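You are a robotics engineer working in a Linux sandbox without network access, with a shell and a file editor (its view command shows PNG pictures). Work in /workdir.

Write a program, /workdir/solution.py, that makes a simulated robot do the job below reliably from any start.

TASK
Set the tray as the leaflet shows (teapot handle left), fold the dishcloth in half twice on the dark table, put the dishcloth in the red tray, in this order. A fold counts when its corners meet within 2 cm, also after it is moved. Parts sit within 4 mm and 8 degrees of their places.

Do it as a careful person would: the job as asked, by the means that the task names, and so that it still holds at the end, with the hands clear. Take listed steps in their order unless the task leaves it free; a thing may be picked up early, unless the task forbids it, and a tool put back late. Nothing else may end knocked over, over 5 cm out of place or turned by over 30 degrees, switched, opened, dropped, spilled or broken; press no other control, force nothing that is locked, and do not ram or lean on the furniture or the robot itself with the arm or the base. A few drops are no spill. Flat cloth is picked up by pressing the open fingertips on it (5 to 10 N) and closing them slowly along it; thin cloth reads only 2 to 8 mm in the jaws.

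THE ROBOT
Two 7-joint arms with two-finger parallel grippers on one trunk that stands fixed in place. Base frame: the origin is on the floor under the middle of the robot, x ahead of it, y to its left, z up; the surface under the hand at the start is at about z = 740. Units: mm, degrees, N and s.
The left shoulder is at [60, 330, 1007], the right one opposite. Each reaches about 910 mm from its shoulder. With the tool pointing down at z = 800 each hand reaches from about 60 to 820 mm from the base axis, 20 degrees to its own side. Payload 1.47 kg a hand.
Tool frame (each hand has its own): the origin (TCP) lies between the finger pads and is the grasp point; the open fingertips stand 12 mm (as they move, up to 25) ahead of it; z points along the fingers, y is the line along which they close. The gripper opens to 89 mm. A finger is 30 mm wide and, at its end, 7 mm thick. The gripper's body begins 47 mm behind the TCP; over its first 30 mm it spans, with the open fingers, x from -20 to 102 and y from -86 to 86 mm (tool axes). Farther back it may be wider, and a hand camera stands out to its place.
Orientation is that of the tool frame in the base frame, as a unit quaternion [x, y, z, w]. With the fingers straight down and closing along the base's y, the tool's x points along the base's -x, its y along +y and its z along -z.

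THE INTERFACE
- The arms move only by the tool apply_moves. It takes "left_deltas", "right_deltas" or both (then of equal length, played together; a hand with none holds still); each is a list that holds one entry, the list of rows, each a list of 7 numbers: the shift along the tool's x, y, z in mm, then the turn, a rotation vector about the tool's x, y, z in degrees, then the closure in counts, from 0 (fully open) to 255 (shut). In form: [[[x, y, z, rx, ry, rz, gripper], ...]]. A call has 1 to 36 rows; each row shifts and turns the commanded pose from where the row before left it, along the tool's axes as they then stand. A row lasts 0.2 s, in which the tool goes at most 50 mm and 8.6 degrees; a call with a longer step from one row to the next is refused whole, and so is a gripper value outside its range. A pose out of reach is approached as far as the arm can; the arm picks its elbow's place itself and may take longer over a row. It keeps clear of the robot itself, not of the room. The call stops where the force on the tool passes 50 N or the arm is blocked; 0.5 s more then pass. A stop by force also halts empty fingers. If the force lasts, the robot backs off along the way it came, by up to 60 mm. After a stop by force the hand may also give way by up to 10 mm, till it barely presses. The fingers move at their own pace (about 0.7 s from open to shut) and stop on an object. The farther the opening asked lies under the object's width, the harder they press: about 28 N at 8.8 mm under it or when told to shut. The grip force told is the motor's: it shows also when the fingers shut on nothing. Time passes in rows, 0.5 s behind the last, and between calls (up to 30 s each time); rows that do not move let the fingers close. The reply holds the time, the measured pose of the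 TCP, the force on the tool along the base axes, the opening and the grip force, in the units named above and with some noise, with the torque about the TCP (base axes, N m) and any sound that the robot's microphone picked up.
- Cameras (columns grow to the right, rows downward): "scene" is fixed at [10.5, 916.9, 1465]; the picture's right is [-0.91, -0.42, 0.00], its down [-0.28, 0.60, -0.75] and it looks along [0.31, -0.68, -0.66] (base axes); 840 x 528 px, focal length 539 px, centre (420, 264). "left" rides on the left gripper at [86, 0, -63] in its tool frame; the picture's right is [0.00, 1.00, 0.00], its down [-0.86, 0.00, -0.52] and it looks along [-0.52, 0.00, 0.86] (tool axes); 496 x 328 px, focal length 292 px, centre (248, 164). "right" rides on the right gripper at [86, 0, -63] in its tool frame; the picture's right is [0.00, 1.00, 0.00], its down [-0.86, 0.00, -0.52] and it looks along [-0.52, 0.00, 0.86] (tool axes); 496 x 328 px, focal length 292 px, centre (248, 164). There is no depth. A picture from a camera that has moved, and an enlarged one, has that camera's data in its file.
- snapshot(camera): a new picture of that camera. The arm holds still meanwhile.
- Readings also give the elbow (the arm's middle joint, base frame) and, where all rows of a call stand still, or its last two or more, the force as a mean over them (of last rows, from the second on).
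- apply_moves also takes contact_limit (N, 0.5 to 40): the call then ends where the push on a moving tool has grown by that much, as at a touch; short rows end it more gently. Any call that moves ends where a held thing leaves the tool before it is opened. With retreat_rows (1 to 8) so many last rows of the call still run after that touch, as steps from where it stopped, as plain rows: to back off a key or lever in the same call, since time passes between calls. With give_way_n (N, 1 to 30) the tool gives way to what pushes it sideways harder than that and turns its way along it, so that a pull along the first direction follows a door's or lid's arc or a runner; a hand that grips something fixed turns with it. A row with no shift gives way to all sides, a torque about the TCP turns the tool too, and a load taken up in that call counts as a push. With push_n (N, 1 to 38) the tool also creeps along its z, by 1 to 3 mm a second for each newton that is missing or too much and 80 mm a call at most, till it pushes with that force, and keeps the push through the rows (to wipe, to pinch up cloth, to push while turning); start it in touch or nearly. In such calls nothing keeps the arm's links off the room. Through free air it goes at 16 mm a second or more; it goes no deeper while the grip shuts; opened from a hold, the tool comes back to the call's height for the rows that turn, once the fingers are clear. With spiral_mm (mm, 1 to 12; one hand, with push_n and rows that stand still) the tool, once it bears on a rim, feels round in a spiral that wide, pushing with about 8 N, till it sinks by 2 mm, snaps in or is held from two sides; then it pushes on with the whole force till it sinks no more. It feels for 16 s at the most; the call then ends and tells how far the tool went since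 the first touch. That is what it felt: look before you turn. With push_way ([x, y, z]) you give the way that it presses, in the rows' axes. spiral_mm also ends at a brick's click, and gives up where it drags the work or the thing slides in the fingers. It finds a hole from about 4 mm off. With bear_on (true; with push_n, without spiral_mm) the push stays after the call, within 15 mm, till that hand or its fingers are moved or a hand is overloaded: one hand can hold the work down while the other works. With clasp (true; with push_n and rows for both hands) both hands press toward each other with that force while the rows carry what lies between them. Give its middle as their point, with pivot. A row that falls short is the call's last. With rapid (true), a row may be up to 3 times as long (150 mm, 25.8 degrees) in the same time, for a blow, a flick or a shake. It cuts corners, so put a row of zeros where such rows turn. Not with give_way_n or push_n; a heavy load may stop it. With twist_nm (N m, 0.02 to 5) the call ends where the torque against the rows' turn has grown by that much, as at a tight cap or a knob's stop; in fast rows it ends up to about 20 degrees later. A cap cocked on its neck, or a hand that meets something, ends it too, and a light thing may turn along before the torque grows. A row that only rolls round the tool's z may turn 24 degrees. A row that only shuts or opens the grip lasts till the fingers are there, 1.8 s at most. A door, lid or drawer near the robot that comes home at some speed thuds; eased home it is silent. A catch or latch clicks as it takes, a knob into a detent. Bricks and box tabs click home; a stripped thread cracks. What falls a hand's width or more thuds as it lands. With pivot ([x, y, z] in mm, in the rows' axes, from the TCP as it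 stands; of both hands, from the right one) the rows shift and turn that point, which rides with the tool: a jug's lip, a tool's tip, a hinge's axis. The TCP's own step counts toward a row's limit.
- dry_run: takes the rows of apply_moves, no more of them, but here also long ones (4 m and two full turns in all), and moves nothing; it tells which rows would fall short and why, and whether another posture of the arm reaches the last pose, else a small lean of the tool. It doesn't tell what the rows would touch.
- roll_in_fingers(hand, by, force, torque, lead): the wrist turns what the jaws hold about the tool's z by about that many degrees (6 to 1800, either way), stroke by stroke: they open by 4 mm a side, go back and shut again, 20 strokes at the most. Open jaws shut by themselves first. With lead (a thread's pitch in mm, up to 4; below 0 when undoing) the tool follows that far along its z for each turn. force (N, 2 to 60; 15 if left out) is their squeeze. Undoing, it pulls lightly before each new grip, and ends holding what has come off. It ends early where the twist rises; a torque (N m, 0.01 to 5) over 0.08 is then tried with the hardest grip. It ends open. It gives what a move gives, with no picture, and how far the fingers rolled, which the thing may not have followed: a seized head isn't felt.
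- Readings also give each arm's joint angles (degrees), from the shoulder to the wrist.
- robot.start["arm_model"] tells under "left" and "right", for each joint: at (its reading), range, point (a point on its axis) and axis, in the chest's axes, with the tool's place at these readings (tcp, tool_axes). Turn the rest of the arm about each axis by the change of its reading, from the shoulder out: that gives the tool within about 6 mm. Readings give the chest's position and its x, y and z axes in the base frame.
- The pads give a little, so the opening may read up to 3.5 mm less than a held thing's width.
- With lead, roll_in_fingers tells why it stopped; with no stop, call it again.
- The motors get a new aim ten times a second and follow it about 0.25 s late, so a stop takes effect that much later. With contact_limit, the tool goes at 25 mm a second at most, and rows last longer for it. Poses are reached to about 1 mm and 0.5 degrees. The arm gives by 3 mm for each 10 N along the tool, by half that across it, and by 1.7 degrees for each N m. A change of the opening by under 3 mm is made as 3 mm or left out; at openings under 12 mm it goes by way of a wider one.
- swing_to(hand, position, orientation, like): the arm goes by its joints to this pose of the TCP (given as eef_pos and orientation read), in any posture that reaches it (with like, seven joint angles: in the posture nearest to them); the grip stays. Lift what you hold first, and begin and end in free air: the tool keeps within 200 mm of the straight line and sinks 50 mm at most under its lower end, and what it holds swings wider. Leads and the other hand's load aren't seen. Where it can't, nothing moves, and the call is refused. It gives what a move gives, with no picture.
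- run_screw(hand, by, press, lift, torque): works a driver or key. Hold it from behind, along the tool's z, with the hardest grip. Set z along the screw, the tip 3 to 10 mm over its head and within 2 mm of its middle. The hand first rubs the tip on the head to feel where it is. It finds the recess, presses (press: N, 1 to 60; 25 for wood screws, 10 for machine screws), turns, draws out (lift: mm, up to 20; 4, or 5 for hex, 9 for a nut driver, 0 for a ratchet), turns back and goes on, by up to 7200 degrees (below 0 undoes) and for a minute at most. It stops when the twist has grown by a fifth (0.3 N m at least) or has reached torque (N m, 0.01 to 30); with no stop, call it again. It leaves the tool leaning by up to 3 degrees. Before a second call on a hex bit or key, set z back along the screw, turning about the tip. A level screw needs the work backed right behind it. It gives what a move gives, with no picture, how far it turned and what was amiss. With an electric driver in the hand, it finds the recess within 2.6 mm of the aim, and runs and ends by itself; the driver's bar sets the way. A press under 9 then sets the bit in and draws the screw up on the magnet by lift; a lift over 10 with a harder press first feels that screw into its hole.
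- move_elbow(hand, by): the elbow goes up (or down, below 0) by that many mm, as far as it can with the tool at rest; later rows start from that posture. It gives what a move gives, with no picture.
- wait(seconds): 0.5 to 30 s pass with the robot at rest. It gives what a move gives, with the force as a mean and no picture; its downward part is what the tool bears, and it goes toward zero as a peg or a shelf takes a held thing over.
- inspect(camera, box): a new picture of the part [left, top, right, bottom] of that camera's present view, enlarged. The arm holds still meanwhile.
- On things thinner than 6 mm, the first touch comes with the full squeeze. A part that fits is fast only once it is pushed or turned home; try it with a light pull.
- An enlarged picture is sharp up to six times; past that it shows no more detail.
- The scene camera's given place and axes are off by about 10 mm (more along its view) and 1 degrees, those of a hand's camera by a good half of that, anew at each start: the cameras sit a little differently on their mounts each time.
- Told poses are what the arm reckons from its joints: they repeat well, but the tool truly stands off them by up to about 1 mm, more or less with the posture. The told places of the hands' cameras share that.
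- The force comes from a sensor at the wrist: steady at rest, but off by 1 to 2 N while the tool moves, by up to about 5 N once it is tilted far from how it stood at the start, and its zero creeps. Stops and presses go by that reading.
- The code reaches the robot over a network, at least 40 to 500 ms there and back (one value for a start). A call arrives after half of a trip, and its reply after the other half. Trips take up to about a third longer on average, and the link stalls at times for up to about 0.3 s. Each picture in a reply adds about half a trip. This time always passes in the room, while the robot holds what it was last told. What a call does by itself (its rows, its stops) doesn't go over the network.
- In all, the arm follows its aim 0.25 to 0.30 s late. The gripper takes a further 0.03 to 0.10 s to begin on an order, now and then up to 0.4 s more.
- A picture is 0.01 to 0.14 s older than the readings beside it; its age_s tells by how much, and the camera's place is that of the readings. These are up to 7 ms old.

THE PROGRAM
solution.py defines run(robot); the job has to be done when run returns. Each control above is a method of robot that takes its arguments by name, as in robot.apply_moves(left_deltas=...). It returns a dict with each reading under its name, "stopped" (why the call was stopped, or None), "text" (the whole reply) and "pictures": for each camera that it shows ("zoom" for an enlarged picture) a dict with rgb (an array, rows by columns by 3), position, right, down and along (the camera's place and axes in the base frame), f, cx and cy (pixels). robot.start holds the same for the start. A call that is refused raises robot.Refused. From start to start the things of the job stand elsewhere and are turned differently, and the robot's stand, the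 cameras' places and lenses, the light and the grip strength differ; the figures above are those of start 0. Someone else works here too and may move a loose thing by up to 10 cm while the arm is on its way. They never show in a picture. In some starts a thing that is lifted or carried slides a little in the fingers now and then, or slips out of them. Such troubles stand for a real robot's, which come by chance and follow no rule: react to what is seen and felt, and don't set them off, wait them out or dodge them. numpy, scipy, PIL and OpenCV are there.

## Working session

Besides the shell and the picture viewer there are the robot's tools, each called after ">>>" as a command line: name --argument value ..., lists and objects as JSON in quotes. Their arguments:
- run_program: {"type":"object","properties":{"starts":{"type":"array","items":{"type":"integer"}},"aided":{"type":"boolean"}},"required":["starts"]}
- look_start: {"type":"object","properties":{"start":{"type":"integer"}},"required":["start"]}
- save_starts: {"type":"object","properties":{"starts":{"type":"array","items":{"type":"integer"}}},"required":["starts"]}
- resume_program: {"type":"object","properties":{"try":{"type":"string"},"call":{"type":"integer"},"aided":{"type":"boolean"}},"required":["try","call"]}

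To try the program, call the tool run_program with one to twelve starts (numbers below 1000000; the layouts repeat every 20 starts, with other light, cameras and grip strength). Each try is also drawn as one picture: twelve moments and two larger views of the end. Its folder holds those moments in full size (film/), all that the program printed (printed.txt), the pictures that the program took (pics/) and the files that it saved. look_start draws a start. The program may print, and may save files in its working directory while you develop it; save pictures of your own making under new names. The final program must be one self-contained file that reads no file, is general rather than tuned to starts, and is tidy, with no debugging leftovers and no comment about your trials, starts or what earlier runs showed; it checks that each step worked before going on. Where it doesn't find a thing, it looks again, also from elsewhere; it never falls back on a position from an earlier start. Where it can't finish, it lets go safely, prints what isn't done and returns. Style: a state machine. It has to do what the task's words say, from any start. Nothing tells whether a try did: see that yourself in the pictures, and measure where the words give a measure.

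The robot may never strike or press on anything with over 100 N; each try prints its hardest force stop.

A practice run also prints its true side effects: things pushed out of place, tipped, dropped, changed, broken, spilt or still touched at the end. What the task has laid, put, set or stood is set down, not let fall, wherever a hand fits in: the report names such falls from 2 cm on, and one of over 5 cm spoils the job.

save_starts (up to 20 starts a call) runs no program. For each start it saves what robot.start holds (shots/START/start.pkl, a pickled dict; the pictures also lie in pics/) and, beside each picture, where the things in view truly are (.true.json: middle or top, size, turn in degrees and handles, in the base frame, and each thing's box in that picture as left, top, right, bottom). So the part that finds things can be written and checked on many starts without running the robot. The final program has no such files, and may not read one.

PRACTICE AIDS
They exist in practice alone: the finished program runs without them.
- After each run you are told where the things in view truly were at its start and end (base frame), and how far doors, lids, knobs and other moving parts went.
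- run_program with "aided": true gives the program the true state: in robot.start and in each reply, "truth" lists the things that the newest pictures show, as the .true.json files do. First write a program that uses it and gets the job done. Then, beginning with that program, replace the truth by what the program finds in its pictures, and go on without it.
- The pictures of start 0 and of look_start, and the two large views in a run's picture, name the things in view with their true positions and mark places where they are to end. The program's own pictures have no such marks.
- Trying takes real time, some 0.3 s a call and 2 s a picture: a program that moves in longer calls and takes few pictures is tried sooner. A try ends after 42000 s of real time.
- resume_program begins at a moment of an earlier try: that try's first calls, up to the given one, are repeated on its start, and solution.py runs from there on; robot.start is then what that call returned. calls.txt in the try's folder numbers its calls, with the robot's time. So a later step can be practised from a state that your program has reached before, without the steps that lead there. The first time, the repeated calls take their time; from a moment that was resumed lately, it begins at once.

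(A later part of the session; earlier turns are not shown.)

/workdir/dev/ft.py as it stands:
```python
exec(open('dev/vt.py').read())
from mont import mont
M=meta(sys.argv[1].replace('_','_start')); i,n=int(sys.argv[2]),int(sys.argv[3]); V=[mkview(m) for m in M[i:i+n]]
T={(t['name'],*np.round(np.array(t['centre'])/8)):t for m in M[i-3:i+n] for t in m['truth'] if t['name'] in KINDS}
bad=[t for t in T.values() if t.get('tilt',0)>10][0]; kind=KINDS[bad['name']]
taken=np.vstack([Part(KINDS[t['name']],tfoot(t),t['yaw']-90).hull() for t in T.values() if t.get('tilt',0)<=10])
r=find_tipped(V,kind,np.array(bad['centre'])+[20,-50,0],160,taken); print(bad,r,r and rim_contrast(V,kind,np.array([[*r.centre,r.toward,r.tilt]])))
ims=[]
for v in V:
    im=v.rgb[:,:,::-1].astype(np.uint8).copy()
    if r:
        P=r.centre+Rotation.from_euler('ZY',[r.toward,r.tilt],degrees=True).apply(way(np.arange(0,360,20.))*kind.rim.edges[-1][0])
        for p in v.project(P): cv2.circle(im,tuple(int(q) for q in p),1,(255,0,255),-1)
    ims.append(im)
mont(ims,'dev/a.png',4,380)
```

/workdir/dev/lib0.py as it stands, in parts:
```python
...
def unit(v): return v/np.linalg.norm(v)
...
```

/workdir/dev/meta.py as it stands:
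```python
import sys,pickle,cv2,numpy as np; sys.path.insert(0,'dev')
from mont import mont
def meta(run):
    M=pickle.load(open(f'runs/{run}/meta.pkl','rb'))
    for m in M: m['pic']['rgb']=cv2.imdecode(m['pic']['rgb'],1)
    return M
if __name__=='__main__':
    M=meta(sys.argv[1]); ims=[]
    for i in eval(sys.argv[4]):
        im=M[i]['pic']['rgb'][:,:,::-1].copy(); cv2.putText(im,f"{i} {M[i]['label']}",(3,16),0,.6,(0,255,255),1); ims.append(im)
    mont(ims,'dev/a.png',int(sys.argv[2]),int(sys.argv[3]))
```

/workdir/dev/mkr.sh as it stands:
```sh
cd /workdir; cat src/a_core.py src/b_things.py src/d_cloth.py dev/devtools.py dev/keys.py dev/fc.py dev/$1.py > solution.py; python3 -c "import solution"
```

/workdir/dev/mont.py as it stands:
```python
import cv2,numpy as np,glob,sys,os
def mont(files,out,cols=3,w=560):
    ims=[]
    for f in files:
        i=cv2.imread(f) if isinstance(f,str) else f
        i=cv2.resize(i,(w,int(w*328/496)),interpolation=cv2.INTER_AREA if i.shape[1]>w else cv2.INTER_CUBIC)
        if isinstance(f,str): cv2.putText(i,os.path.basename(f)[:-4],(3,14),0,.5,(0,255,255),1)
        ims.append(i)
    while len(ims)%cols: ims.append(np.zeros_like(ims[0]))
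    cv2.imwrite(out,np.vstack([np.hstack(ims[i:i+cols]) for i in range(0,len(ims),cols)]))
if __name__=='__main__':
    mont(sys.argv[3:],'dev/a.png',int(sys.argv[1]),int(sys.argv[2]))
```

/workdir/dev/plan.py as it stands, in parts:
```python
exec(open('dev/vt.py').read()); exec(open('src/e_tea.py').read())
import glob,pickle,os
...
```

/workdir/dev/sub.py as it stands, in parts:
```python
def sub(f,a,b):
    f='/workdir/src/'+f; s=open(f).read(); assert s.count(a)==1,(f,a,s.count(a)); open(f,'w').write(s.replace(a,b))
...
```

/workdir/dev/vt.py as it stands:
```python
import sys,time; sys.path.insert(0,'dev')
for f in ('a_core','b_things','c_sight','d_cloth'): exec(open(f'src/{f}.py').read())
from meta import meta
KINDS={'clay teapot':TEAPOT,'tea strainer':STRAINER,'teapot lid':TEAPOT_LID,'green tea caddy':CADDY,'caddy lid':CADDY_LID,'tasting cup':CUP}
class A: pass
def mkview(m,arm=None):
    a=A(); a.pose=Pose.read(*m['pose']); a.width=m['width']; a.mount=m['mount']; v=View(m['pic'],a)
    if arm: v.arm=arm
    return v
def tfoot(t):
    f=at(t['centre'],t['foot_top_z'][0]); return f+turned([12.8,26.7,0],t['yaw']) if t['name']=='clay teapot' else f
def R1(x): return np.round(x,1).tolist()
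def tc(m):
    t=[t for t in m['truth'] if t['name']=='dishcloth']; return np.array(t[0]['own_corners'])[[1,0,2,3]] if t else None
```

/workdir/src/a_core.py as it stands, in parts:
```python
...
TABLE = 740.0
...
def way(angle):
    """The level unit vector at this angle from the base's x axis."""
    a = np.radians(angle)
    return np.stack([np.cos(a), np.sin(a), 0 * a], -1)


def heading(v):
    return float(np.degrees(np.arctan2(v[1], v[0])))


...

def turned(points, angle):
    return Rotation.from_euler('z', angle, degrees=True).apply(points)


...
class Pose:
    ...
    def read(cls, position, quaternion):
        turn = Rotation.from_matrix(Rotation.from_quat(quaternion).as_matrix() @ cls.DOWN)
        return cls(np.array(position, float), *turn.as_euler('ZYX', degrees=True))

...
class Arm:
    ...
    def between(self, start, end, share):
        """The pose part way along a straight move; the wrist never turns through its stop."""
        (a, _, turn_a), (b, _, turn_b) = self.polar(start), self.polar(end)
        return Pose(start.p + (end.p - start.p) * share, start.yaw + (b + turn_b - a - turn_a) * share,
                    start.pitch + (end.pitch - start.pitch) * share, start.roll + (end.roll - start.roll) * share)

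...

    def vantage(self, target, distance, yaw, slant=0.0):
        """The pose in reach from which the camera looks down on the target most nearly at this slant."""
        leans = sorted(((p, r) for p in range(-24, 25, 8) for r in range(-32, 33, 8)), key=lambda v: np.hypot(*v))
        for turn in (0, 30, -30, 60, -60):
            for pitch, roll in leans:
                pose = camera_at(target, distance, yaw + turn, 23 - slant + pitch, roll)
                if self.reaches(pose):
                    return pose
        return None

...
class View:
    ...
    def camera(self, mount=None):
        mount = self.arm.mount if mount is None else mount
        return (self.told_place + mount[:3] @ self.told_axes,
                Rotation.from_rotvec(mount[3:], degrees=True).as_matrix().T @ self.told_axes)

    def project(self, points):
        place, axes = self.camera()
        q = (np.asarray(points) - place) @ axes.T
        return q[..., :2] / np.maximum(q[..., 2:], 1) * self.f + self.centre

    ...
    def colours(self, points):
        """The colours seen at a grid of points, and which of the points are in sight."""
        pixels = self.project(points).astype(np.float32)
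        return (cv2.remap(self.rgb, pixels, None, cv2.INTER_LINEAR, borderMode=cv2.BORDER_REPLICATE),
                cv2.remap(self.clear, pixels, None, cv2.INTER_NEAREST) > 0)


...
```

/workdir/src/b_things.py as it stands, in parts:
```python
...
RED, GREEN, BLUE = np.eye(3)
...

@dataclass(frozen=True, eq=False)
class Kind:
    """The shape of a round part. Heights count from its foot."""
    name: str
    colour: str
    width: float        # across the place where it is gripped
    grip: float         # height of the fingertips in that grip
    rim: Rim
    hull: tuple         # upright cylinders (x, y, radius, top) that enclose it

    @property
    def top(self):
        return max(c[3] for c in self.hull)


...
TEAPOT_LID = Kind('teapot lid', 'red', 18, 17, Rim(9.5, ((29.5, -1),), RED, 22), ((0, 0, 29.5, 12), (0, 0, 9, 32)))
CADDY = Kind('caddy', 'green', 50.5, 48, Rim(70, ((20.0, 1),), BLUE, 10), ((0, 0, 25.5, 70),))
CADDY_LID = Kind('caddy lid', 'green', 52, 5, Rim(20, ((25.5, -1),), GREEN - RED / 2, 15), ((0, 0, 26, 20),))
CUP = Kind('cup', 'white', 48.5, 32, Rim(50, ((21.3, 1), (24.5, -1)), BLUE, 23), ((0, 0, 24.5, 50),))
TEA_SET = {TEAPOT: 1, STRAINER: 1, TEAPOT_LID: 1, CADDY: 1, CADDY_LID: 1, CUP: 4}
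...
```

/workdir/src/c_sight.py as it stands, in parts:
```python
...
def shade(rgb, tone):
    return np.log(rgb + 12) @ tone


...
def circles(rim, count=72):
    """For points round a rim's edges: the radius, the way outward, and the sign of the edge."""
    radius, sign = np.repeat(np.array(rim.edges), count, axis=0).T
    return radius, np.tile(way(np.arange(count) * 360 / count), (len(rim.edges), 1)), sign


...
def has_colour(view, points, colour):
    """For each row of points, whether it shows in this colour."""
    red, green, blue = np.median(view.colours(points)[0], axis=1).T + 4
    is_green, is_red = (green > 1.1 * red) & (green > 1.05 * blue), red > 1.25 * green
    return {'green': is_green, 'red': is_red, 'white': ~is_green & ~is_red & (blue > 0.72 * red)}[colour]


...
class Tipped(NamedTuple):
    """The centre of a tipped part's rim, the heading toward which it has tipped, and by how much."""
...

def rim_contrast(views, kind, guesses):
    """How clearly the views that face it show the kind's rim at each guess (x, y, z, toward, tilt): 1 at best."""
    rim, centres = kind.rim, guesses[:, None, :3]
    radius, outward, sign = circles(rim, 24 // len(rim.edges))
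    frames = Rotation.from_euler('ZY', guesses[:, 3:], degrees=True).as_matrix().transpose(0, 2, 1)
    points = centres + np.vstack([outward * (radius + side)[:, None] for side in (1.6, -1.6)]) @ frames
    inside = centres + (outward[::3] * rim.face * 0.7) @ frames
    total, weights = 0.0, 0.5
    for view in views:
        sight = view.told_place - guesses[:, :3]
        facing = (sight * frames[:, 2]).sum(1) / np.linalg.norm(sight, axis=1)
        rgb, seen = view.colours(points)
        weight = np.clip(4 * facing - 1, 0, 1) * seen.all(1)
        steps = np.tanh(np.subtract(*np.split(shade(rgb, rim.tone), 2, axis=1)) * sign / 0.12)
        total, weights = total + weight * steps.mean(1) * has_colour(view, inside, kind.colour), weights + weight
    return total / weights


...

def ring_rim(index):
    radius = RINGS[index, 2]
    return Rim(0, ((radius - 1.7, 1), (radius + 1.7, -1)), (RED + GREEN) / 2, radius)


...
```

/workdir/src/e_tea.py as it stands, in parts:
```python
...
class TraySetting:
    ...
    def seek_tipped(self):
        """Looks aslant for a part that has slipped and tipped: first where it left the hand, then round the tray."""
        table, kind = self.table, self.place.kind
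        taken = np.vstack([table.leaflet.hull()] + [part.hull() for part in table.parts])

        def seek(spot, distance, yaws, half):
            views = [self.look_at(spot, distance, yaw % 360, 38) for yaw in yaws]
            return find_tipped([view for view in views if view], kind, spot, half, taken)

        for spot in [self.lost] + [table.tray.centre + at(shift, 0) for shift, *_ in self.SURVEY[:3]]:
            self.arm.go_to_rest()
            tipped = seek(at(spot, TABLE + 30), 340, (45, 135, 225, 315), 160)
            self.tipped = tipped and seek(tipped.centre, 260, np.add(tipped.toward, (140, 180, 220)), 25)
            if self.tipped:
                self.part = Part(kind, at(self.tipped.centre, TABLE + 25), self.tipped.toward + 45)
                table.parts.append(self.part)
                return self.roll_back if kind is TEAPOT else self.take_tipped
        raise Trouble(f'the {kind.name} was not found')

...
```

View /workdir/dev/a.png

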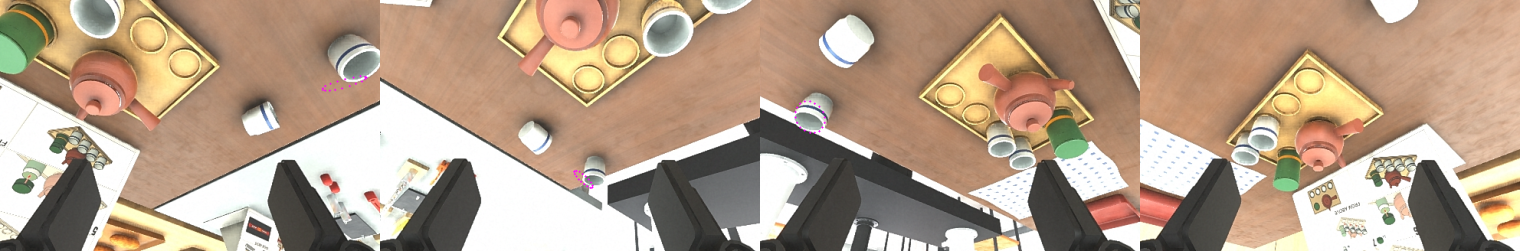

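```bash
cd /workdir; cat > /tmp/a.py <<'E'
exec(open('dev/vt.py').read())
from mont import mont
M=meta('154_start158'); ims=[]
for name in ('tasting cup','green tea caddy','tea strainer'):
    best=[]
    for m in M:
        v=mkview(m)
        for t in m['truth']:
            if t['name']==name:
                f=tfoot(t); s=v.camera()[0]-f; ob=np.hypot(*s[:2])/np.linalg.norm(s)
                if v.colours(np.array([[f+Z*h+30*way(a) for h in(0,70) for a in(0,90,180,270)]]))[1].all(): best.append((ob/np.linalg.norm(s),v,f))
    _,v,f=max(best,key=lambda b:b[0]); k=KINDS[name]; fr=way(heading(v.camera()[0]-f)); sd=np.cross(Z,fr)
    tone=GREEN-RED if k is CADDY else (GREEN+BLUE)/2
    H=np.arange(0,k.top,2.); print(name,np.round(10*shade(v.colours((f+fr*(k.width/2)+H[:,None]*Z)[None])[0],tone)[0]).astype(int).tolist())
    R=np.arange(10,34,.5)
    print([[float(R[np.diff(shade(v.colours((f+Z*h+s*sd*R[:,None])[None])[0],tone)[0]).argmin()]) for s in(1,-1)] for h in np.arange(5,k.top,10)])
    p=v.project(f+Z*k.top/2).astype(int); ims.append(cv2.resize(np.pad(v.rgb,((60,60),(60,60),(0,0)))[p[1]:p[1]+120,p[0]:p[0]+120,::-1].astype(np.uint8),(240,240)))
cv2.imwrite('dev/a.png',np.hstack(ims))
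E
python3 /tmp/a.py
```

```text
tasting cup [39, 40, 43, 44, 44, 45, 46, 46, 47, 48, 48, 48, 49, 49, 49, 49, 50, 48, 42, 42, 47, 51, 50, 51, 52]
[[23.5, 21.5], [11.0, 22.5], [20.0, 22.5], [20.5, 22.5], [26.0, 23.5]]
green tea caddy [-4, -4, -4, -4, -3, -3, 0, 1, 2, 1, -1, -2, -3, -2, 0, 2, 2, 2, 2, 2, 3, 3, 2, 3, 3, 3, 3, 3, 3, 3, 1, -2, -2, -2, -2]
[[20.0, 19.5], [26.0, 23.0], [25.5, 25.0], [26.5, 24.5], [26.5, 23.5], [26.0, 24.0], [19.5, 18.0]]
tea strainer [42, 41, 40, 39, 39, 38, 39, 39, 39, 39, 40, 40, 40, 41, 41, 41, 41, 41]
[[24.0, 16.0], [20.0, 18.0], [28.5, 27.0], [31.0, 28.5]]
```

View /workdir/dev/a.png

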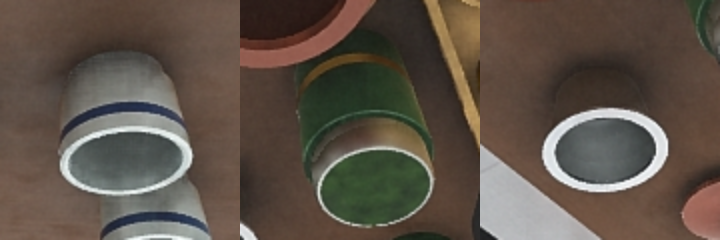

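```bash
cd /workdir; cat > /tmp/e.py <<'E'
import sys; sys.path.insert(0,'/workdir/dev')
from sub import *
B='b_things.py'; C='c_sight.py'; E='e_tea.py'; A='a_core.py'
sub(B,"@dataclass(frozen=True, eq=False)\nclass Kind:",'''class Wall(NamedTuple):
    """The side of a part that can lie on it."""
    edges: tuple        # height of each edge round it, and +1 or -1 as it gets lighter or darker upward
    tone: np.ndarray    # the colour in which these edges and its outline show


@dataclass(frozen=True, eq=False)
class Kind:''')
sub(B,"that enclose it\n","that enclose it\n    wall: Wall = None\n")
sub(B,"((0, 0, 25.5, 70),))","((0, 0, 25.5, 70),),\n             Wall(((20, -1), (26.5, 1), (58, -1)), GREEN - RED))")
sub(B,"((0, 0, 24.5, 50),))","((0, 0, 24.5, 50),),\n           Wall(((0, 1), (34.5, -1), (40.5, 1)), (GREEN + BLUE) / 2))")
between(C,"def rim_contrast(","def ring_rim(",'''def contrast(view, points, rises, tone):
    """For each row of points, how clearly the tone rises along their ways (1 at best), and whether all are in sight."""
    rgb, seen = view.colours(np.hstack([points + rises, points - rises]))
    return np.tanh(np.subtract(*np.split(shade(rgb, tone), 2, axis=1)) / 0.15).mean(1), seen.all(1)


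def likeness(views, kind, guesses):
    """How well the views show the kind's rim and wall at each guess (x, y, z, toward, tilt): 1 at best."""
    rim, wall, centres = kind.rim, kind.wall, guesses[:, None, :3]
    radius, outward, sign = circles(rim, 24 // len(rim.edges))
    frames = Rotation.from_euler('ZY', guesses[:, 3:], degrees=True).as_matrix().transpose(0, 2, 1)
    outward, axes, total, weights = outward @ frames, frames[:, 2:], 0.0, 1.0
    for view in views:
        sight = unit(view.told_place - centres)
        facing = (sight * axes).sum((1, 2))
        score, seen = contrast(view, centres + outward * radius[:, None], outward * 1.6 * sign[:, None], rim.tone)
        weight = np.clip(4 * facing - 1.2, 0, 1) * seen
        total = total + weight * score * has_colour(view, centres + outward[:, ::3] * rim.face * 0.7, kind.colour)
        weights = weights + weight
        if wall:
            feet, aside, sides = centres - axes * rim.height, unit(np.cross(axes, sight)), np.tile([[1], [-1]], (3, 1))
            spine = feet + axes * np.linspace([12], [0.75 * kind.top], 6)
            outline, seen = contrast(view, spine + aside * sides * kind.width / 2, aside * sides * 3, wall.tone)
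            heights, signs = np.repeat(wall.edges, 2, axis=0).T[..., None]
            front = unit(np.cross(aside, axes) + aside * sides / 2) * kind.width / 2
            edges, _ = contrast(view, feet + axes * heights + front, axes * signs * 2.5, wall.tone)
            weight = np.clip(4 - 5 * abs(facing), 0, 1) * seen
            total = total + weight * (outline + edges) / 2 * has_colour(view, spine, kind.colour)
            weights = weights + weight
    return total / weights


def find_tipped(views, kind, near, half, taken):
    """The tipped part of this kind within half of near and off what is taken, by ever finer guesses; or None."""
    rim, draw = kind.rim, np.random.default_rng(0)
    low, high = [near[0] - half, near[1] - half, -5, -180, 15], [near[0] + half, near[1] + half, 15, 180, 100]
    guesses = draw.uniform(low, high, (20000 + 8 * half ** 2, 5))
    tilts = np.radians(guesses[:, 4])
    guesses[:, 2] += TABLE + rim.height * np.cos(tilts) + rim.edges[-1][0] * np.sin(tilts)
    for spread in (1.5, 1, 0.7, 0.5, 0.3, 0.2, 0.1, 0):
        scores = np.concatenate([likeness(views, kind, some) * (cdist(some[:, :2], taken[:, :2]) > taken[:, 2]).all(1)
                                 for some in np.array_split(guesses, len(guesses) // 5000 + 1)])
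        guesses = np.repeat(guesses[np.argsort(-scores)[:500]], 20, axis=0)
        guesses += draw.normal(size=guesses.shape) * spread * [2, 2, 2, 10, 8]
    return Tipped(guesses[0, :3], *guesses[0, 3:]) if scores.max() > 0.25 else None


''')
sub(A,"def turned(points, angle):",'''def unit(vectors):
    return vectors / np.linalg.norm(vectors, axis=-1, keepdims=True)


def turned(points, angle):''')
sub(A,'''    def vantage(self, target, distance, yaw, slant=0.0):
        """The pose in reach from which the camera looks down on the target most nearly at this slant."""''','''    def vantage(self, target, distance, yaw, slant=0.0):
        """The pose in reach from which the camera looks down on the target most nearly at this slant."""''')
sub(E,"yaw % 360, 38)","yaw % 360, 23)")
sub(E,"TABLE + 30), 340,","TABLE + 30), 380,")
sub(E,"np.add(tipped.toward, (140, 180, 220)), 25)","np.add(tipped.toward, (110, 180, 250)), 40)")
E
python3 /tmp/e.py; sed -i 's/rim_contrast/likeness/' dev/t0.py dev/ft.py; time python3 dev/ft.py 155_25 15 4; python3 dev/ft.py 155_25 5 4;  python3 dev/ft.py 062_139 15 4; python3 dev/ft.py 145_32 38 4
```

```text
{'name': 'tasting cup', 'centre': [501.0, 367.0, 764.0], 'size': [49.0, 48.0, 50.0], 'yaw': 82.0, 'tilt': 88, 'foot_top_z': [731.0, 797.0]} Tipped(centre=array([472.93301125, 362.91292999, 765.41297516]), toward=np.float64(175.95874644776808), tilt=np.float64(82.74706547305752)) [0.45188236]
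{'name': 'tasting cup', 'centre': [501.0, 367.0, 764.0], 'size': [49.0, 48.0, 50.0], 'yaw': 82.0, 'tilt': 88, 'foot_top_z': [731.0, 797.0]} Tipped(centre=array([473.05583315, 365.45925433, 766.26341035]), toward=np.float64(172.45263043613747), tilt=np.float64(80.03373210051633)) [0.4640472]
{'name': 'clay teapot', 'centre': [545.0, 285.0, 774.0], 'size': [117.0, 141.0, 64.0], 'yaw': 166.0, 'tilt': 40, 'foot_top_z': [691.0, 857.0]} Tipped(centre=array([552.64048198, 273.9631967 , 815.95279082]), toward=np.float64(35.885352937498034), tilt=np.float64(40.88485325049456)) [0.75032626]
{'name': 'caddy lid', 'centre': [402.0, 143.0, 760.0], 'size': [52.0, 52.0, 20.0], 'yaw': 82.0, 'tilt': 25, 'foot_top_z': [736.0, 784.0]} Tipped(centre=array([400.21392835, 140.76331445, 767.17243068]), toward=np.float64(-149.24685925455728), tilt=np.float64(26.556738365206584)) [0.56999892]
real	0m6.804s
user	0m6.168s
sys	0m1.093s
```

```bash
cd /workdir && ls && wc -l src/* && cat dev/tt.sh dev/mk.sh dev/rel.sh
```

```text
dev
pics
runs
shots
solution.py
src
src_v101
src_v132
src_v145
src_v92
start0
  362 src/a_core.py
  203 src/b_things.py
  280 src/c_sight.py
  335 src/d_cloth.py
  453 src/e_tea.py
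  332 src/f_fold.py
   30 src/g_run.py
 1995 total
cd /workdir; (cat src/[a-g]_*.py dev/devtools.py dev/pars.py dev/hook.py dev/t0.py; printf "RD="; cat dev/rd3.txt; echo; echo "def exp(rig):"; echo "    job=tea_of(rig); L,R=rig.left,rig.right; $1") > solution.py; python3 -c "import solution"
cd /workdir; cat src/[a-g]_*.py dev/devtools.py dev/pars.py dev/hook.py > solution.py; python3 -c "import solution"
cd /workdir; cat src/[a-g]_*.py > solution.py; python3 -c "import solution"
```

```bash
cd /workdir && cat src/e_tea.py
```

```text
# ---------------------------------------------------------------- setting the tray

class Place(NamedTuple):
    """A place in the leaflet. Heights count from the tray's floor."""
    kind: Kind
    ring: int
    seat: float         # height of the part's foot when it sits there
    brim: float         # height of what it has to pass into or over
    play: float = 2.0   # how far above its seat the hand may feel a touch when it has gone in
    push: float = 0.0   # N with which it is pushed home


LEAFLET = (Place(TEAPOT, 0, 0, 5, play=2.5), Place(STRAINER, 0, 30, 64, play=12), Place(TEAPOT_LID, 0, 59, 66, play=4),
           Place(CADDY, 1, 0, 5), Place(CADDY_LID, 1, 56, 70, play=11, push=15),
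           *(Place(CUP, k, 0, 5) for k in (5, 4, 3, 2)))
HANDLE_LEFT = 90.0
SQUEEZE = 11.0      # how far under a part's width the jaws are driven


class Table:
    """What is known to stand on the table."""

    def __init__(self):
        self.tray, self.red_tray, self.leaflet, self.parts = None, None, None, []

    @property
    def loose(self):
        return [part for part in self.parts if not part.placed]

    def hulls(self, *but):
        things = [self.tray, self.red_tray, self.leaflet] + [part for part in self.parts if part not in but]
        return np.vstack([np.zeros(4)] + [thing.hull() for thing in things if thing])

    def on_ring(self, index):
        """The parts that are set on this ring, from the bottom up."""
        return sorted((part for part in self.parts if part.placed and apart(part.foot, self.tray.ring(index)) < 15),
                      key=lambda part: part.foot[2])

    @property
    def free_rings(self):
        return [k for k in range(len(RINGS)) if not self.on_ring(k)]

    def sight_loose(self, view, kinds, near, half):
        """The parts of these kinds that the view shows standing loose on the table or on the tray."""
        def on_tray(sighting):
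            kind, foot = sighting.part.kind, sighting.part.foot
            if clearance(foot[None], self.tray.hull()) > 0:
                return sighting
            rim = view.onto(view.project(foot + Z * kind.rim.height), TRAY_FLOOR + 2 + kind.rim.height)
            return sight_part(view, kind, rim - Z * kind.rim.height)

        taken = np.vstack([self.leaflet.hull()] + [part.hull() for part in self.parts if part.placed])
        sightings = [on_tray(s) for kind in kinds for s in find_parts(view, kind, at(near, TABLE), half)]
        return [s for s in sightings if s and clearance(s.part.foot[None], taken) > 12]

    def locate_leaflet(self, arm):
        for shift in ((100, -20), (120, 130), (120, -170), (220, 0)):
            view = look_at(arm, self.tray.centre + at(shift, 0), 540, 180, self.hulls())
            leaflet = view and find_leaflet(view, self.tray)
            if leaflet:
                self.leaflet = leaflet
                return
        raise Trouble('the leaflet was not found')

    def move_tray(self, tray):
        for part in self.parts:
            if part.placed:
                part.foot = tray.centre + turned(part.foot - self.tray.centre, tray.turn - self.tray.turn)
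                part.turn += tray.turn - self.tray.turn
        self.tray = tray

    def take_stock(self, sightings, wanted):
        """Takes for the loose parts those on which two views agree. Returns the kinds that are still missing."""
        def votes(one):
            return sum(s.score - 0.45 for s in sightings
                       if s.part.kind is one.part.kind and apart(s.part.foot, one.part.foot) < 5)

        missing, found = list(wanted), []
        for sighting in sorted(sightings, key=lambda s: (-votes(s), -s.score)):
            part = sighting.part
            if votes(sighting) > 0.6 and part.kind in missing and all(apart(part.foot, p.foot) > 40 for p in found):
                missing.remove(part.kind)
                found.append(part)
        self.parts = [part for part in self.parts if part.placed] + found
        return missing

    def update(self, view):
        """Follows the loose parts in a close view. Returns those that it shows."""
        shown = []
        for part in self.loose:
            sighting = sight_part(view, part.kind, part.foot, 5)
            if not sighting and fit_rim(view, part.kind.rim, part.foot).seen > 0.8:
                others = [p for p in self.loose if p is not part]
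                sighting = next((s for s in self.sight_loose(view, [part.kind], part.foot, 120)
                                 if s.score > 0.6 and all(apart(s.part.foot, p.foot) > 45 for p in others)), None)
            if sighting:
                part.foot = sighting.part.foot
                part.turn = sighting.part.turn if sighting.score > 0.55 else part.turn
                shown.append(part)
        return shown


class TraySetting:
    """The states in which the left hand sets the tray. Each returns the next."""

    CLOSE = (((0, 20), 300, 270), ((0, 0), 250, 180), ((0, -20), 300, 90))      # aim from the tray, distance, yaw
    SURVEY = (((-140, -90), 400, 180), ((-140, 150), 400, 180), ((-20, 270), 420, 180), ((120, 170), 450, 180),
              ((-110, -40), 380, 270), ((-100, 220), 380, 90), ((80, 260), 400, 90), ((-200, 60), 330, 270),
              ((60, -100), 450, 180), ((-60, 380), 420, 180))
    PROBES = [0 * X] + [r * way(a) for r, angles in ((2.4, (0, 180, 90, 270)), (4.8, range(0, 360, 45)), (7.2, (0, 180)))
                        for a in angles]

    def __init__(self, rig, table, then):
        self.arm, self.table, self.then = rig.left, table, then
        self.todo = list(LEAFLET)
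        self.part = self.grasp = self.held = self.tipped = None
        self.vacated = []       # the spots of the table from which parts were taken
        self.lost = None        # where the part in hand slipped away

    @property
    def place(self):
        return self.todo[0]

    def look_at(self, target, distance, yaw, slant=0.0):
        return look_at(self.arm, target, distance, yaw, self.table.hulls(), slant)

    def find_tray(self):
        table = self.table
        for spot in ((520, 230), (520, 60), (520, 400), (650, 230)):
            view = self.look_at(at(spot, TABLE), 540, 180)
            tray = view and find_tray(view, at(spot, TABLE))
            if not tray:
                continue
            if len(table.free_rings) > 2:
                tray = fit_tray(view, tray, table.free_rings, (0, 180))
            if not table.tray or apart(tray.centre, table.tray.centre) > 6:
                table.move_tray(Tray(at(tray.centre, TABLE), tray.turn))
            return self.find_leaflet
        raise Trouble('the bamboo tray was not found')

    def find_leaflet(self):
        self.table.locate_leaflet(self.arm)
        return self.measure_tray if self.table.free_rings else self.survey

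    def sight_rings(self, vantages):
        table, free, sightings = self.table, self.table.free_rings, []
        for shift, distance, yaw in vantages:
            view = self.look_at(table.tray.centre + at(shift, 0), distance, yaw)
            rings = view and see_rings(view, fit_tray(view, table.tray, free), free)
            if rings:
                sightings.append((view, np.array(list(rings)), view.project(list(rings.values())), RING_TOP))
        return sightings

    def measure_tray(self):
        """Measures the rings from three sides. With two views from afar, that shows how the camera sits on the hand."""
        table, sightings = self.table, self.sight_rings(self.CLOSE)
        if not self.arm.calibrated:
            if len(sightings) == len(self.CLOSE):
                calibrate(self.arm, sightings)
            if not self.arm.calibrated:
                raise Trouble("the tray's rings were not seen well")
            calibrate(self.arm, sightings + self.sight_rings(self.SURVEY[:2]))
        rings = [ring for view, ids, pixels, z in sightings for ring in zip(ids, view.onto(pixels, z))]
        if len(rings) > 1:
            table.move_tray(tray_through(rings, table.tray))
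        for part in table.on_ring(0)[-1:] + table.on_ring(1)[-1:]:
            fits = [fit_rim(view, part.kind.rim, part.foot, 5) for view, *_ in sightings]
            part.foot = np.mean([fit.foot for fit in fits if fit.good] or [part.foot], axis=0)
        return self.survey

    def survey(self):
        """Looks round the tray till all parts that are not yet on it are found."""
        table, wanted, sightings = self.table, [place.kind for place in self.todo], []
        missing = wanted
        for shift, distance, yaw in self.SURVEY:
            view = self.look_at(table.tray.centre + at(shift, 0), distance, yaw)
            if view:
                sightings += table.sight_loose(view, set(wanted), table.tray.centre + at(shift, 0), 380)
                missing = table.take_stock(sightings, wanted)
            if not missing:
                return self.choose
        if self.lost is not None and self.place.kind in missing:
            return self.seek_tipped
        raise Trouble(f'the {missing[0].name} was not found')

    def seek_tipped(self):
        """Looks aslant for a part that has slipped and tipped: first where it left the hand, then round the tray."""
        table, kind = self.table, self.place.kind
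        taken = np.vstack([table.leaflet.hull()] + [part.hull() for part in table.parts])

        def seek(spot, distance, yaws, half):
            views = [self.look_at(spot, distance, yaw % 360, 23) for yaw in yaws]
            return find_tipped([view for view in views if view], kind, spot, half, taken)

        for spot in [self.lost] + [table.tray.centre + at(shift, 0) for shift, *_ in self.SURVEY[:3]]:
            self.arm.go_to_rest()
            tipped = seek(at(spot, TABLE + 30), 380, (45, 135, 225, 315), 160)
            self.tipped = tipped and seek(tipped.centre, 260, np.add(tipped.toward, (110, 180, 250)), 40)
            if self.tipped:
                self.part = Part(kind, at(self.tipped.centre, TABLE + 25), self.tipped.toward + 45)
                table.parts.append(self.part)
                return self.roll_back if kind is TEAPOT else self.take_tipped
        raise Trouble(f'the {kind.name} was not found')

    def roll_back(self):
        """Puts the shut fingers into the teapot's mouth and rolls it back onto its foot."""
        arm, (centre, toward, tilt) = self.arm, self.tipped
        poses = [tips_at(centre + way(toward) * tilt / 9 + Z * (tilt / 3 - 15), 0, toward + side) for side in (90, 270)]
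        mouth = min(poses, key=lambda pose: abs(arm.polar(pose)[2] - 180))
        travel(arm, mouth.shifted(Z * 45), self.table.hulls(), width=0)
        arm.must(mouth, pace=5, contact_limit=5)
        arm.move(mouth.shifted(-way(toward) * 1.45 * tilt - Z * tilt / 5), pace=3, contact_limit=6)
        arm.move(arm.pose.shifted(Z * 25), pace=4)
        return self.recover

    def take_tipped(self):
        """Grips a tipped part across its axis, leaning so that the hand can turn it upright."""
        arm, part, kind, (centre, toward, tilt) = self.arm, self.part, self.part.kind, self.tipped
        foot, width = centre - self.tipped.axis * kind.rim.height, opening_for(kind)
        tips = foot + self.tipped.axis * kind.grip - Z * tilt / 11
        poses = [tips_at(tips, kind.width, toward + side, share * tilt)
                 for side, share in ((180, -0.3), (180, -0.15), (0, 0.55), (0, 0.4), (180, 0))]
        poses = [pose for pose in poses if arm.reaches(pose) and hand_gap(pose, width, self.table.hulls(part)) > 0]
        if not poses:
            raise Trouble(f'there is no room or reach to stand the {kind.name} up')
        travel(arm, poses[0].shifted(Z * 55), self.table.hulls(), width=width)
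        part.foot = foot
        self.shut_on(poses[0], self.tipped.axis)
        return self.park

    def park(self):
        """Stands a part that may sit askew in the fingers on a free spot, from which it can be taken squarely."""
        arm, held, part = self.arm, self.held, self.part
        hulls, width = self.table.hulls(part), opening_for(part.kind)
        goals = [(replace(part, foot=spot, turn=part.turn + turn), arm.pose.yaw + turn)
                 for spot in self.vacated for turn in range(-180, 180, 20)]
        poses = [held.pose_for(goal, yaw) for goal, yaw in goals if clearance(goal.underside(), hulls) > 15.5]
        poses = [pose for pose in poses if arm.reaches(pose) and arm.polar(pose)[1] > 220]
        pose = max(poses, key=lambda q: min(hand_gap(q, width, hulls), 10) - apart(q.p, arm.pose.p) / 100
                   - abs(arm.polar(q)[2] - 180) / 60)
        arm.must(arm.pose.shifted(Z * 25), pace=10)
        if abs(pose.pitch - arm.pose.pitch) > 1:
            arm.must(replace(arm.pose.shifted(Z * 10), pitch=pose.pitch))
        convey(arm, held.now(), pose.shifted(Z * 30), hulls, headroom=30)
        arm.move(pose.shifted(-Z * 20), pace=3, contact_limit=4)
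        held.check()
        arm.move(Step(width=width, rows=4), hold=3)
        self.held, self.lost = None, pose.p
        arm.move(arm.pose.shifted(Z * 40 - pose.axes[:, 2] * 40), pace=10)
        return self.recover

    def choose(self):
        """Takes up the leaflet's next step."""
        if not self.todo:
            return self.review
        if abs(self.arm.reading('joint angles')[2]) > 35:
            self.arm.move(self.arm.pose.raised_to(max(self.arm.pose.p[2], TABLE + 230)))
            self.arm.go_to_rest()
        ring = self.table.tray.ring(self.place.ring)
        self.part = min((p for p in self.table.loose if p.kind is self.place.kind), key=lambda p: apart(p.foot, ring))
        return self.approach

    def seat(self):
        """The part as it is to sit."""
        below = self.table.on_ring(self.place.ring)
        centre = self.table.tray.ring(self.place.ring)
        if below:
            centre = 0.25 * centre + 0.75 * below[-1].foot
        return Part(self.place.kind, at(centre, TRAY_FLOOR + self.place.seat), HANDLE_LEFT + self.table.tray.turn)

    def approach(self):
        """Goes over the part and sees whether it and its neighbours still stand where they stood."""
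        table, part, kind = self.table, self.part, self.part.kind
        before = np.array([p.foot for p in table.loose])
        self.grasp = plan_grasp(self.arm, part, self.seat(), table.hulls(part, *table.on_ring(self.place.ring)))
        hover = grasp_pose(part, self.grasp.take, self.grasp.pitch).shifted(Z * (kind.top - kind.grip + 70))
        travel(self.arm, hover, table.hulls(), width=opening_for(kind))
        if part not in table.update(self.arm.look()):
            raise Trouble(f'the {kind.name} is not where it was')
        return self.approach if abs(before - [p.foot for p in table.loose]).max() > 8 else self.grip

    def grip(self):
        arm, part, kind = self.arm, self.part, self.part.kind
        pose = grasp_pose(part, self.grasp.take, self.grasp.pitch)
        above = pose.shifted(Z * (kind.top - kind.grip + 15))
        arm.move(above, hold=1)
        arm.settle(above)
        fit = fit_rim(arm.look(), kind.rim, part.foot)
        if fit.support < 0.4 or apart(fit.foot, part.foot) > 4:
            raise Trouble(f'the {kind.name} is not where it was')
        self.shut_on(pose)
        if self.lost is not None and clearance(part.underside(), self.table.tray.hull()) < 0:
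            return self.park
        if part.foot[2] < TABLE + 1:
            self.vacated.append(part.foot)
        return self.carry

    def shut_on(self, pose, axis=Z):
        arm, kind = self.arm, self.part.kind
        arm.move(pose, pace=5, contact_limit=6)
        if arm.pose.p[2] > pose.p[2] + 4:
            raise Trouble(f'the fingers met something above the {kind.name}')
        arm.move(Step(width=kind.width - SQUEEZE, rows=2), hold=2)
        if abs(arm.width - kind.width + 1) > 3.5:
            raise Trouble(f'the fingers did not shut squarely on the {kind.name}')
        self.held = Held(arm, self.part, axis)

    def carry(self):
        arm, table, held = self.arm, self.table, self.held
        goal = self.seat()
        over = replace(goal, foot=at(goal.foot, TRAY_FLOOR + self.place.brim + 20))
        convey(arm, held.now(), held.pose_for(over, self.grasp.put), table.hulls(self.part))
        held.follow(arm.look())
        return self.set_down

    def set_down(self):
        """Lowers the part till it touches; where it lands on the brim, it is lifted and tried a little aside."""
        arm, held, place, goal = self.arm, self.held, self.place, self.seat()
        for shift in self.PROBES:
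            pose = held.pose_for(goal, self.grasp.put).shifted(turned(shift, self.grasp.put))
            above = pose.shifted(Z * (place.brim - place.seat + 5))
            arm.move(arm.pose.raised_to(max(arm.pose.p[2], above.p[2])), above, hold=1)
            arm.settle(above)
            arm.move(pose.shifted(-Z * 16), pace=2.5, contact_limit=5)
            held.check()
            if arm.pose.p[2] < pose.p[2] + place.play:
                break
        else:
            raise Trouble(f'the {place.kind.name} did not go into its place')
        if place.push:
            arm.move(Step(rows=10), push_n=place.push)
        self.part.foot, self.part.turn = goal.foot, goal.turn
        arm.move(Step(width=place.kind.width + 8), hold=2)
        self.held = self.lost = None
        arm.move(arm.pose.shifted(Z * (place.kind.top - place.kind.grip + 65)), pace=20, hold=1)
        return self.check

    def check(self):
        """Sees whether the part sits in its place; if not, it is taken again."""
        part, goal, view = self.part, self.seat(), self.arm.look()
        fit = fit_rim(view, part.kind.rim, part.foot, 6)
        if fit.support < 0.4:
            raise Trouble(f'the {part.kind.name} is not where it was set')
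        part.foot = fit.foot
        if part.kind is TEAPOT:
            part.turn = handle_heading(view, part.foot)[0]
        if apart(part.foot, goal.foot) > (4 if self.place.seat else 3.2) or abs(wrap(part.turn - goal.turn)) > 5.5:
            raise Trouble(f'the {part.kind.name} does not sit in its place', self.approach)
        self.confirm_tray(view)
        part.placed = True
        self.todo.pop(0)
        self.table.update(view)
        return self.choose

    def confirm_tray(self, view):
        """Makes sure that the tray has stayed: by a ring in this view, else by its outline from above."""
        tray = self.table.tray
        if not see_rings(view, tray, set(self.table.free_rings) - {self.place.ring}):
            view = self.look_at(tray.centre, 450, 180)
            outline = view and find_tray(view, tray.centre)
            if outline and apart(outline.centre, tray.centre) > 8:
                raise Trouble('the bamboo tray is not where it was')

    def review(self):
        """Looks at the set tray from both ends. A part that sits too high seems to stand in two places."""
        table = self.table
        views = [self.look_at(table.tray.centre + Y * aside, 380, 180) for aside in (-110, 110)]
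        for place in {place.ring: place for place in LEAFLET}.values():
            part, ring = table.on_ring(place.ring)[-1], table.tray.ring(place.ring)
            fits = [fit_rim(view, part.kind.rim, part.foot, 6) for view in views if view]
            feet = [fit.foot for fit in fits if fit.support > 0.4]
            part.foot = np.mean(feet or [part.foot], axis=0)
            if not feet or apart(part.foot, ring) > 4.5 or apart(feet[0], feet[-1]) > 5.5:
                part.placed, self.todo = False, [place]
                raise Trouble(f'the {part.kind.name} no longer sits in its place', self.choose if feet else None)
        self.arm.go_to_rest()
        return self.then

    def left_undone(self):
        return [f'the {place.kind.name} is not set' for place in self.todo]

    def let_go(self):
        """Sets a part that is still held back where it was taken, and lifts the open hand clear."""
        arm, held, self.held = self.arm, self.held, None
        if held and held.holds:
            with suppress(Trouble):
                convey(arm, held.now(), held.pose.shifted(Z * 20), self.table.hulls(held.part))
            arm.move(arm.pose.shifted(Z * (TABLE - held.now().foot[2] - 10)), pace=5, contact_limit=5)
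        if held:
            self.lost = held.now().foot
        if self.part and arm.asked > 0:
            arm.move(Step(width=min(max(arm.width, self.part.kind.width) + 8, OPEN)), hold=2)
        arm.move(arm.pose.raised_to(max(arm.pose.p[2], TABLE + 230)), Step(width=OPEN), pace=20)

    def recover(self):
        self.let_go()
        self.arm.go_to_rest()
        return self.find_tray


class Held:
    """A part in the hand: its foot and its axis in the tool's frame."""

    SLIDES = ((0, 0), (0, 6), (0, -6), (0, 12), (0, -12), (7, 0), (-7, 0), (7, 8), (-7, 8), (0, 18))

    def __init__(self, arm, part, axis):
        self.arm, self.part, self.pose = arm, part, arm.pose
        self.foot = (part.foot - arm.pose.p) @ arm.pose.axes * [1, 0, 1]
        self.axis = axis @ arm.pose.axes
        self.first = self.measure(arm.look())

    def measure(self, view, slides=((0, 0),)):
        """Foot and axis as the view shows them, sought at each of these slides in turn; or None."""
        pose = view.pose
        for x, z in slides:
            fit = fit_rim(view, self.part.kind.rim, pose.to_base(self.foot + [x, 0, z]), 5, loose=True)
            if fit.seen > 0.4 and fit.support > (0.95 if x or z else 0.8):
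                return (fit.foot - pose.p) @ pose.axes, fit.axis @ pose.axes
        return None

    @property
    def holds(self):
        return self.arm.width > self.part.kind.width - SQUEEZE + 2.5

    def check(self):
        if not self.holds:
            raise Trouble(f'the {self.part.kind.name} slipped out of the fingers')

    def follow(self, view):
        """Takes account of a slide in the fingers. A small one along the line of sight can't be told from none."""
        self.check()
        last = self.measure(view, self.SLIDES)
        if self.first and last:
            slide, tilt = np.subtract(last, self.first)
            sight = self.foot + self.axis * self.part.kind.rim.height - CAMERA_PLACE
            slide -= sight * np.clip(slide[0], -5.5, 5.5) / sight[0]
            if np.linalg.norm(slide) > 3:
                self.foot = self.foot + slide * [1, 0, 1]
            if np.linalg.norm(tilt) > 0.12:
                self.axis = self.axis + tilt

    def now(self):
        pose = self.arm.pose
        return replace(self.part, foot=pose.to_base(self.foot), turn=self.part.turn + pose.yaw - self.pose.yaw)

    def pose_for(self, goal, yaw):
        """The pose of the hand with which the part stands as the goal, as upright as the hand can hold it."""
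        if self.part.kind is TEAPOT:
            yaw = self.pose.yaw + goal.turn - self.part.turn
        pose = Pose(goal.foot, yaw, float(np.clip(np.degrees(np.arctan2(self.axis[0], -self.axis[2])), -35, 62)))
        return pose.shifted(-pose.axes @ self.foot)
```

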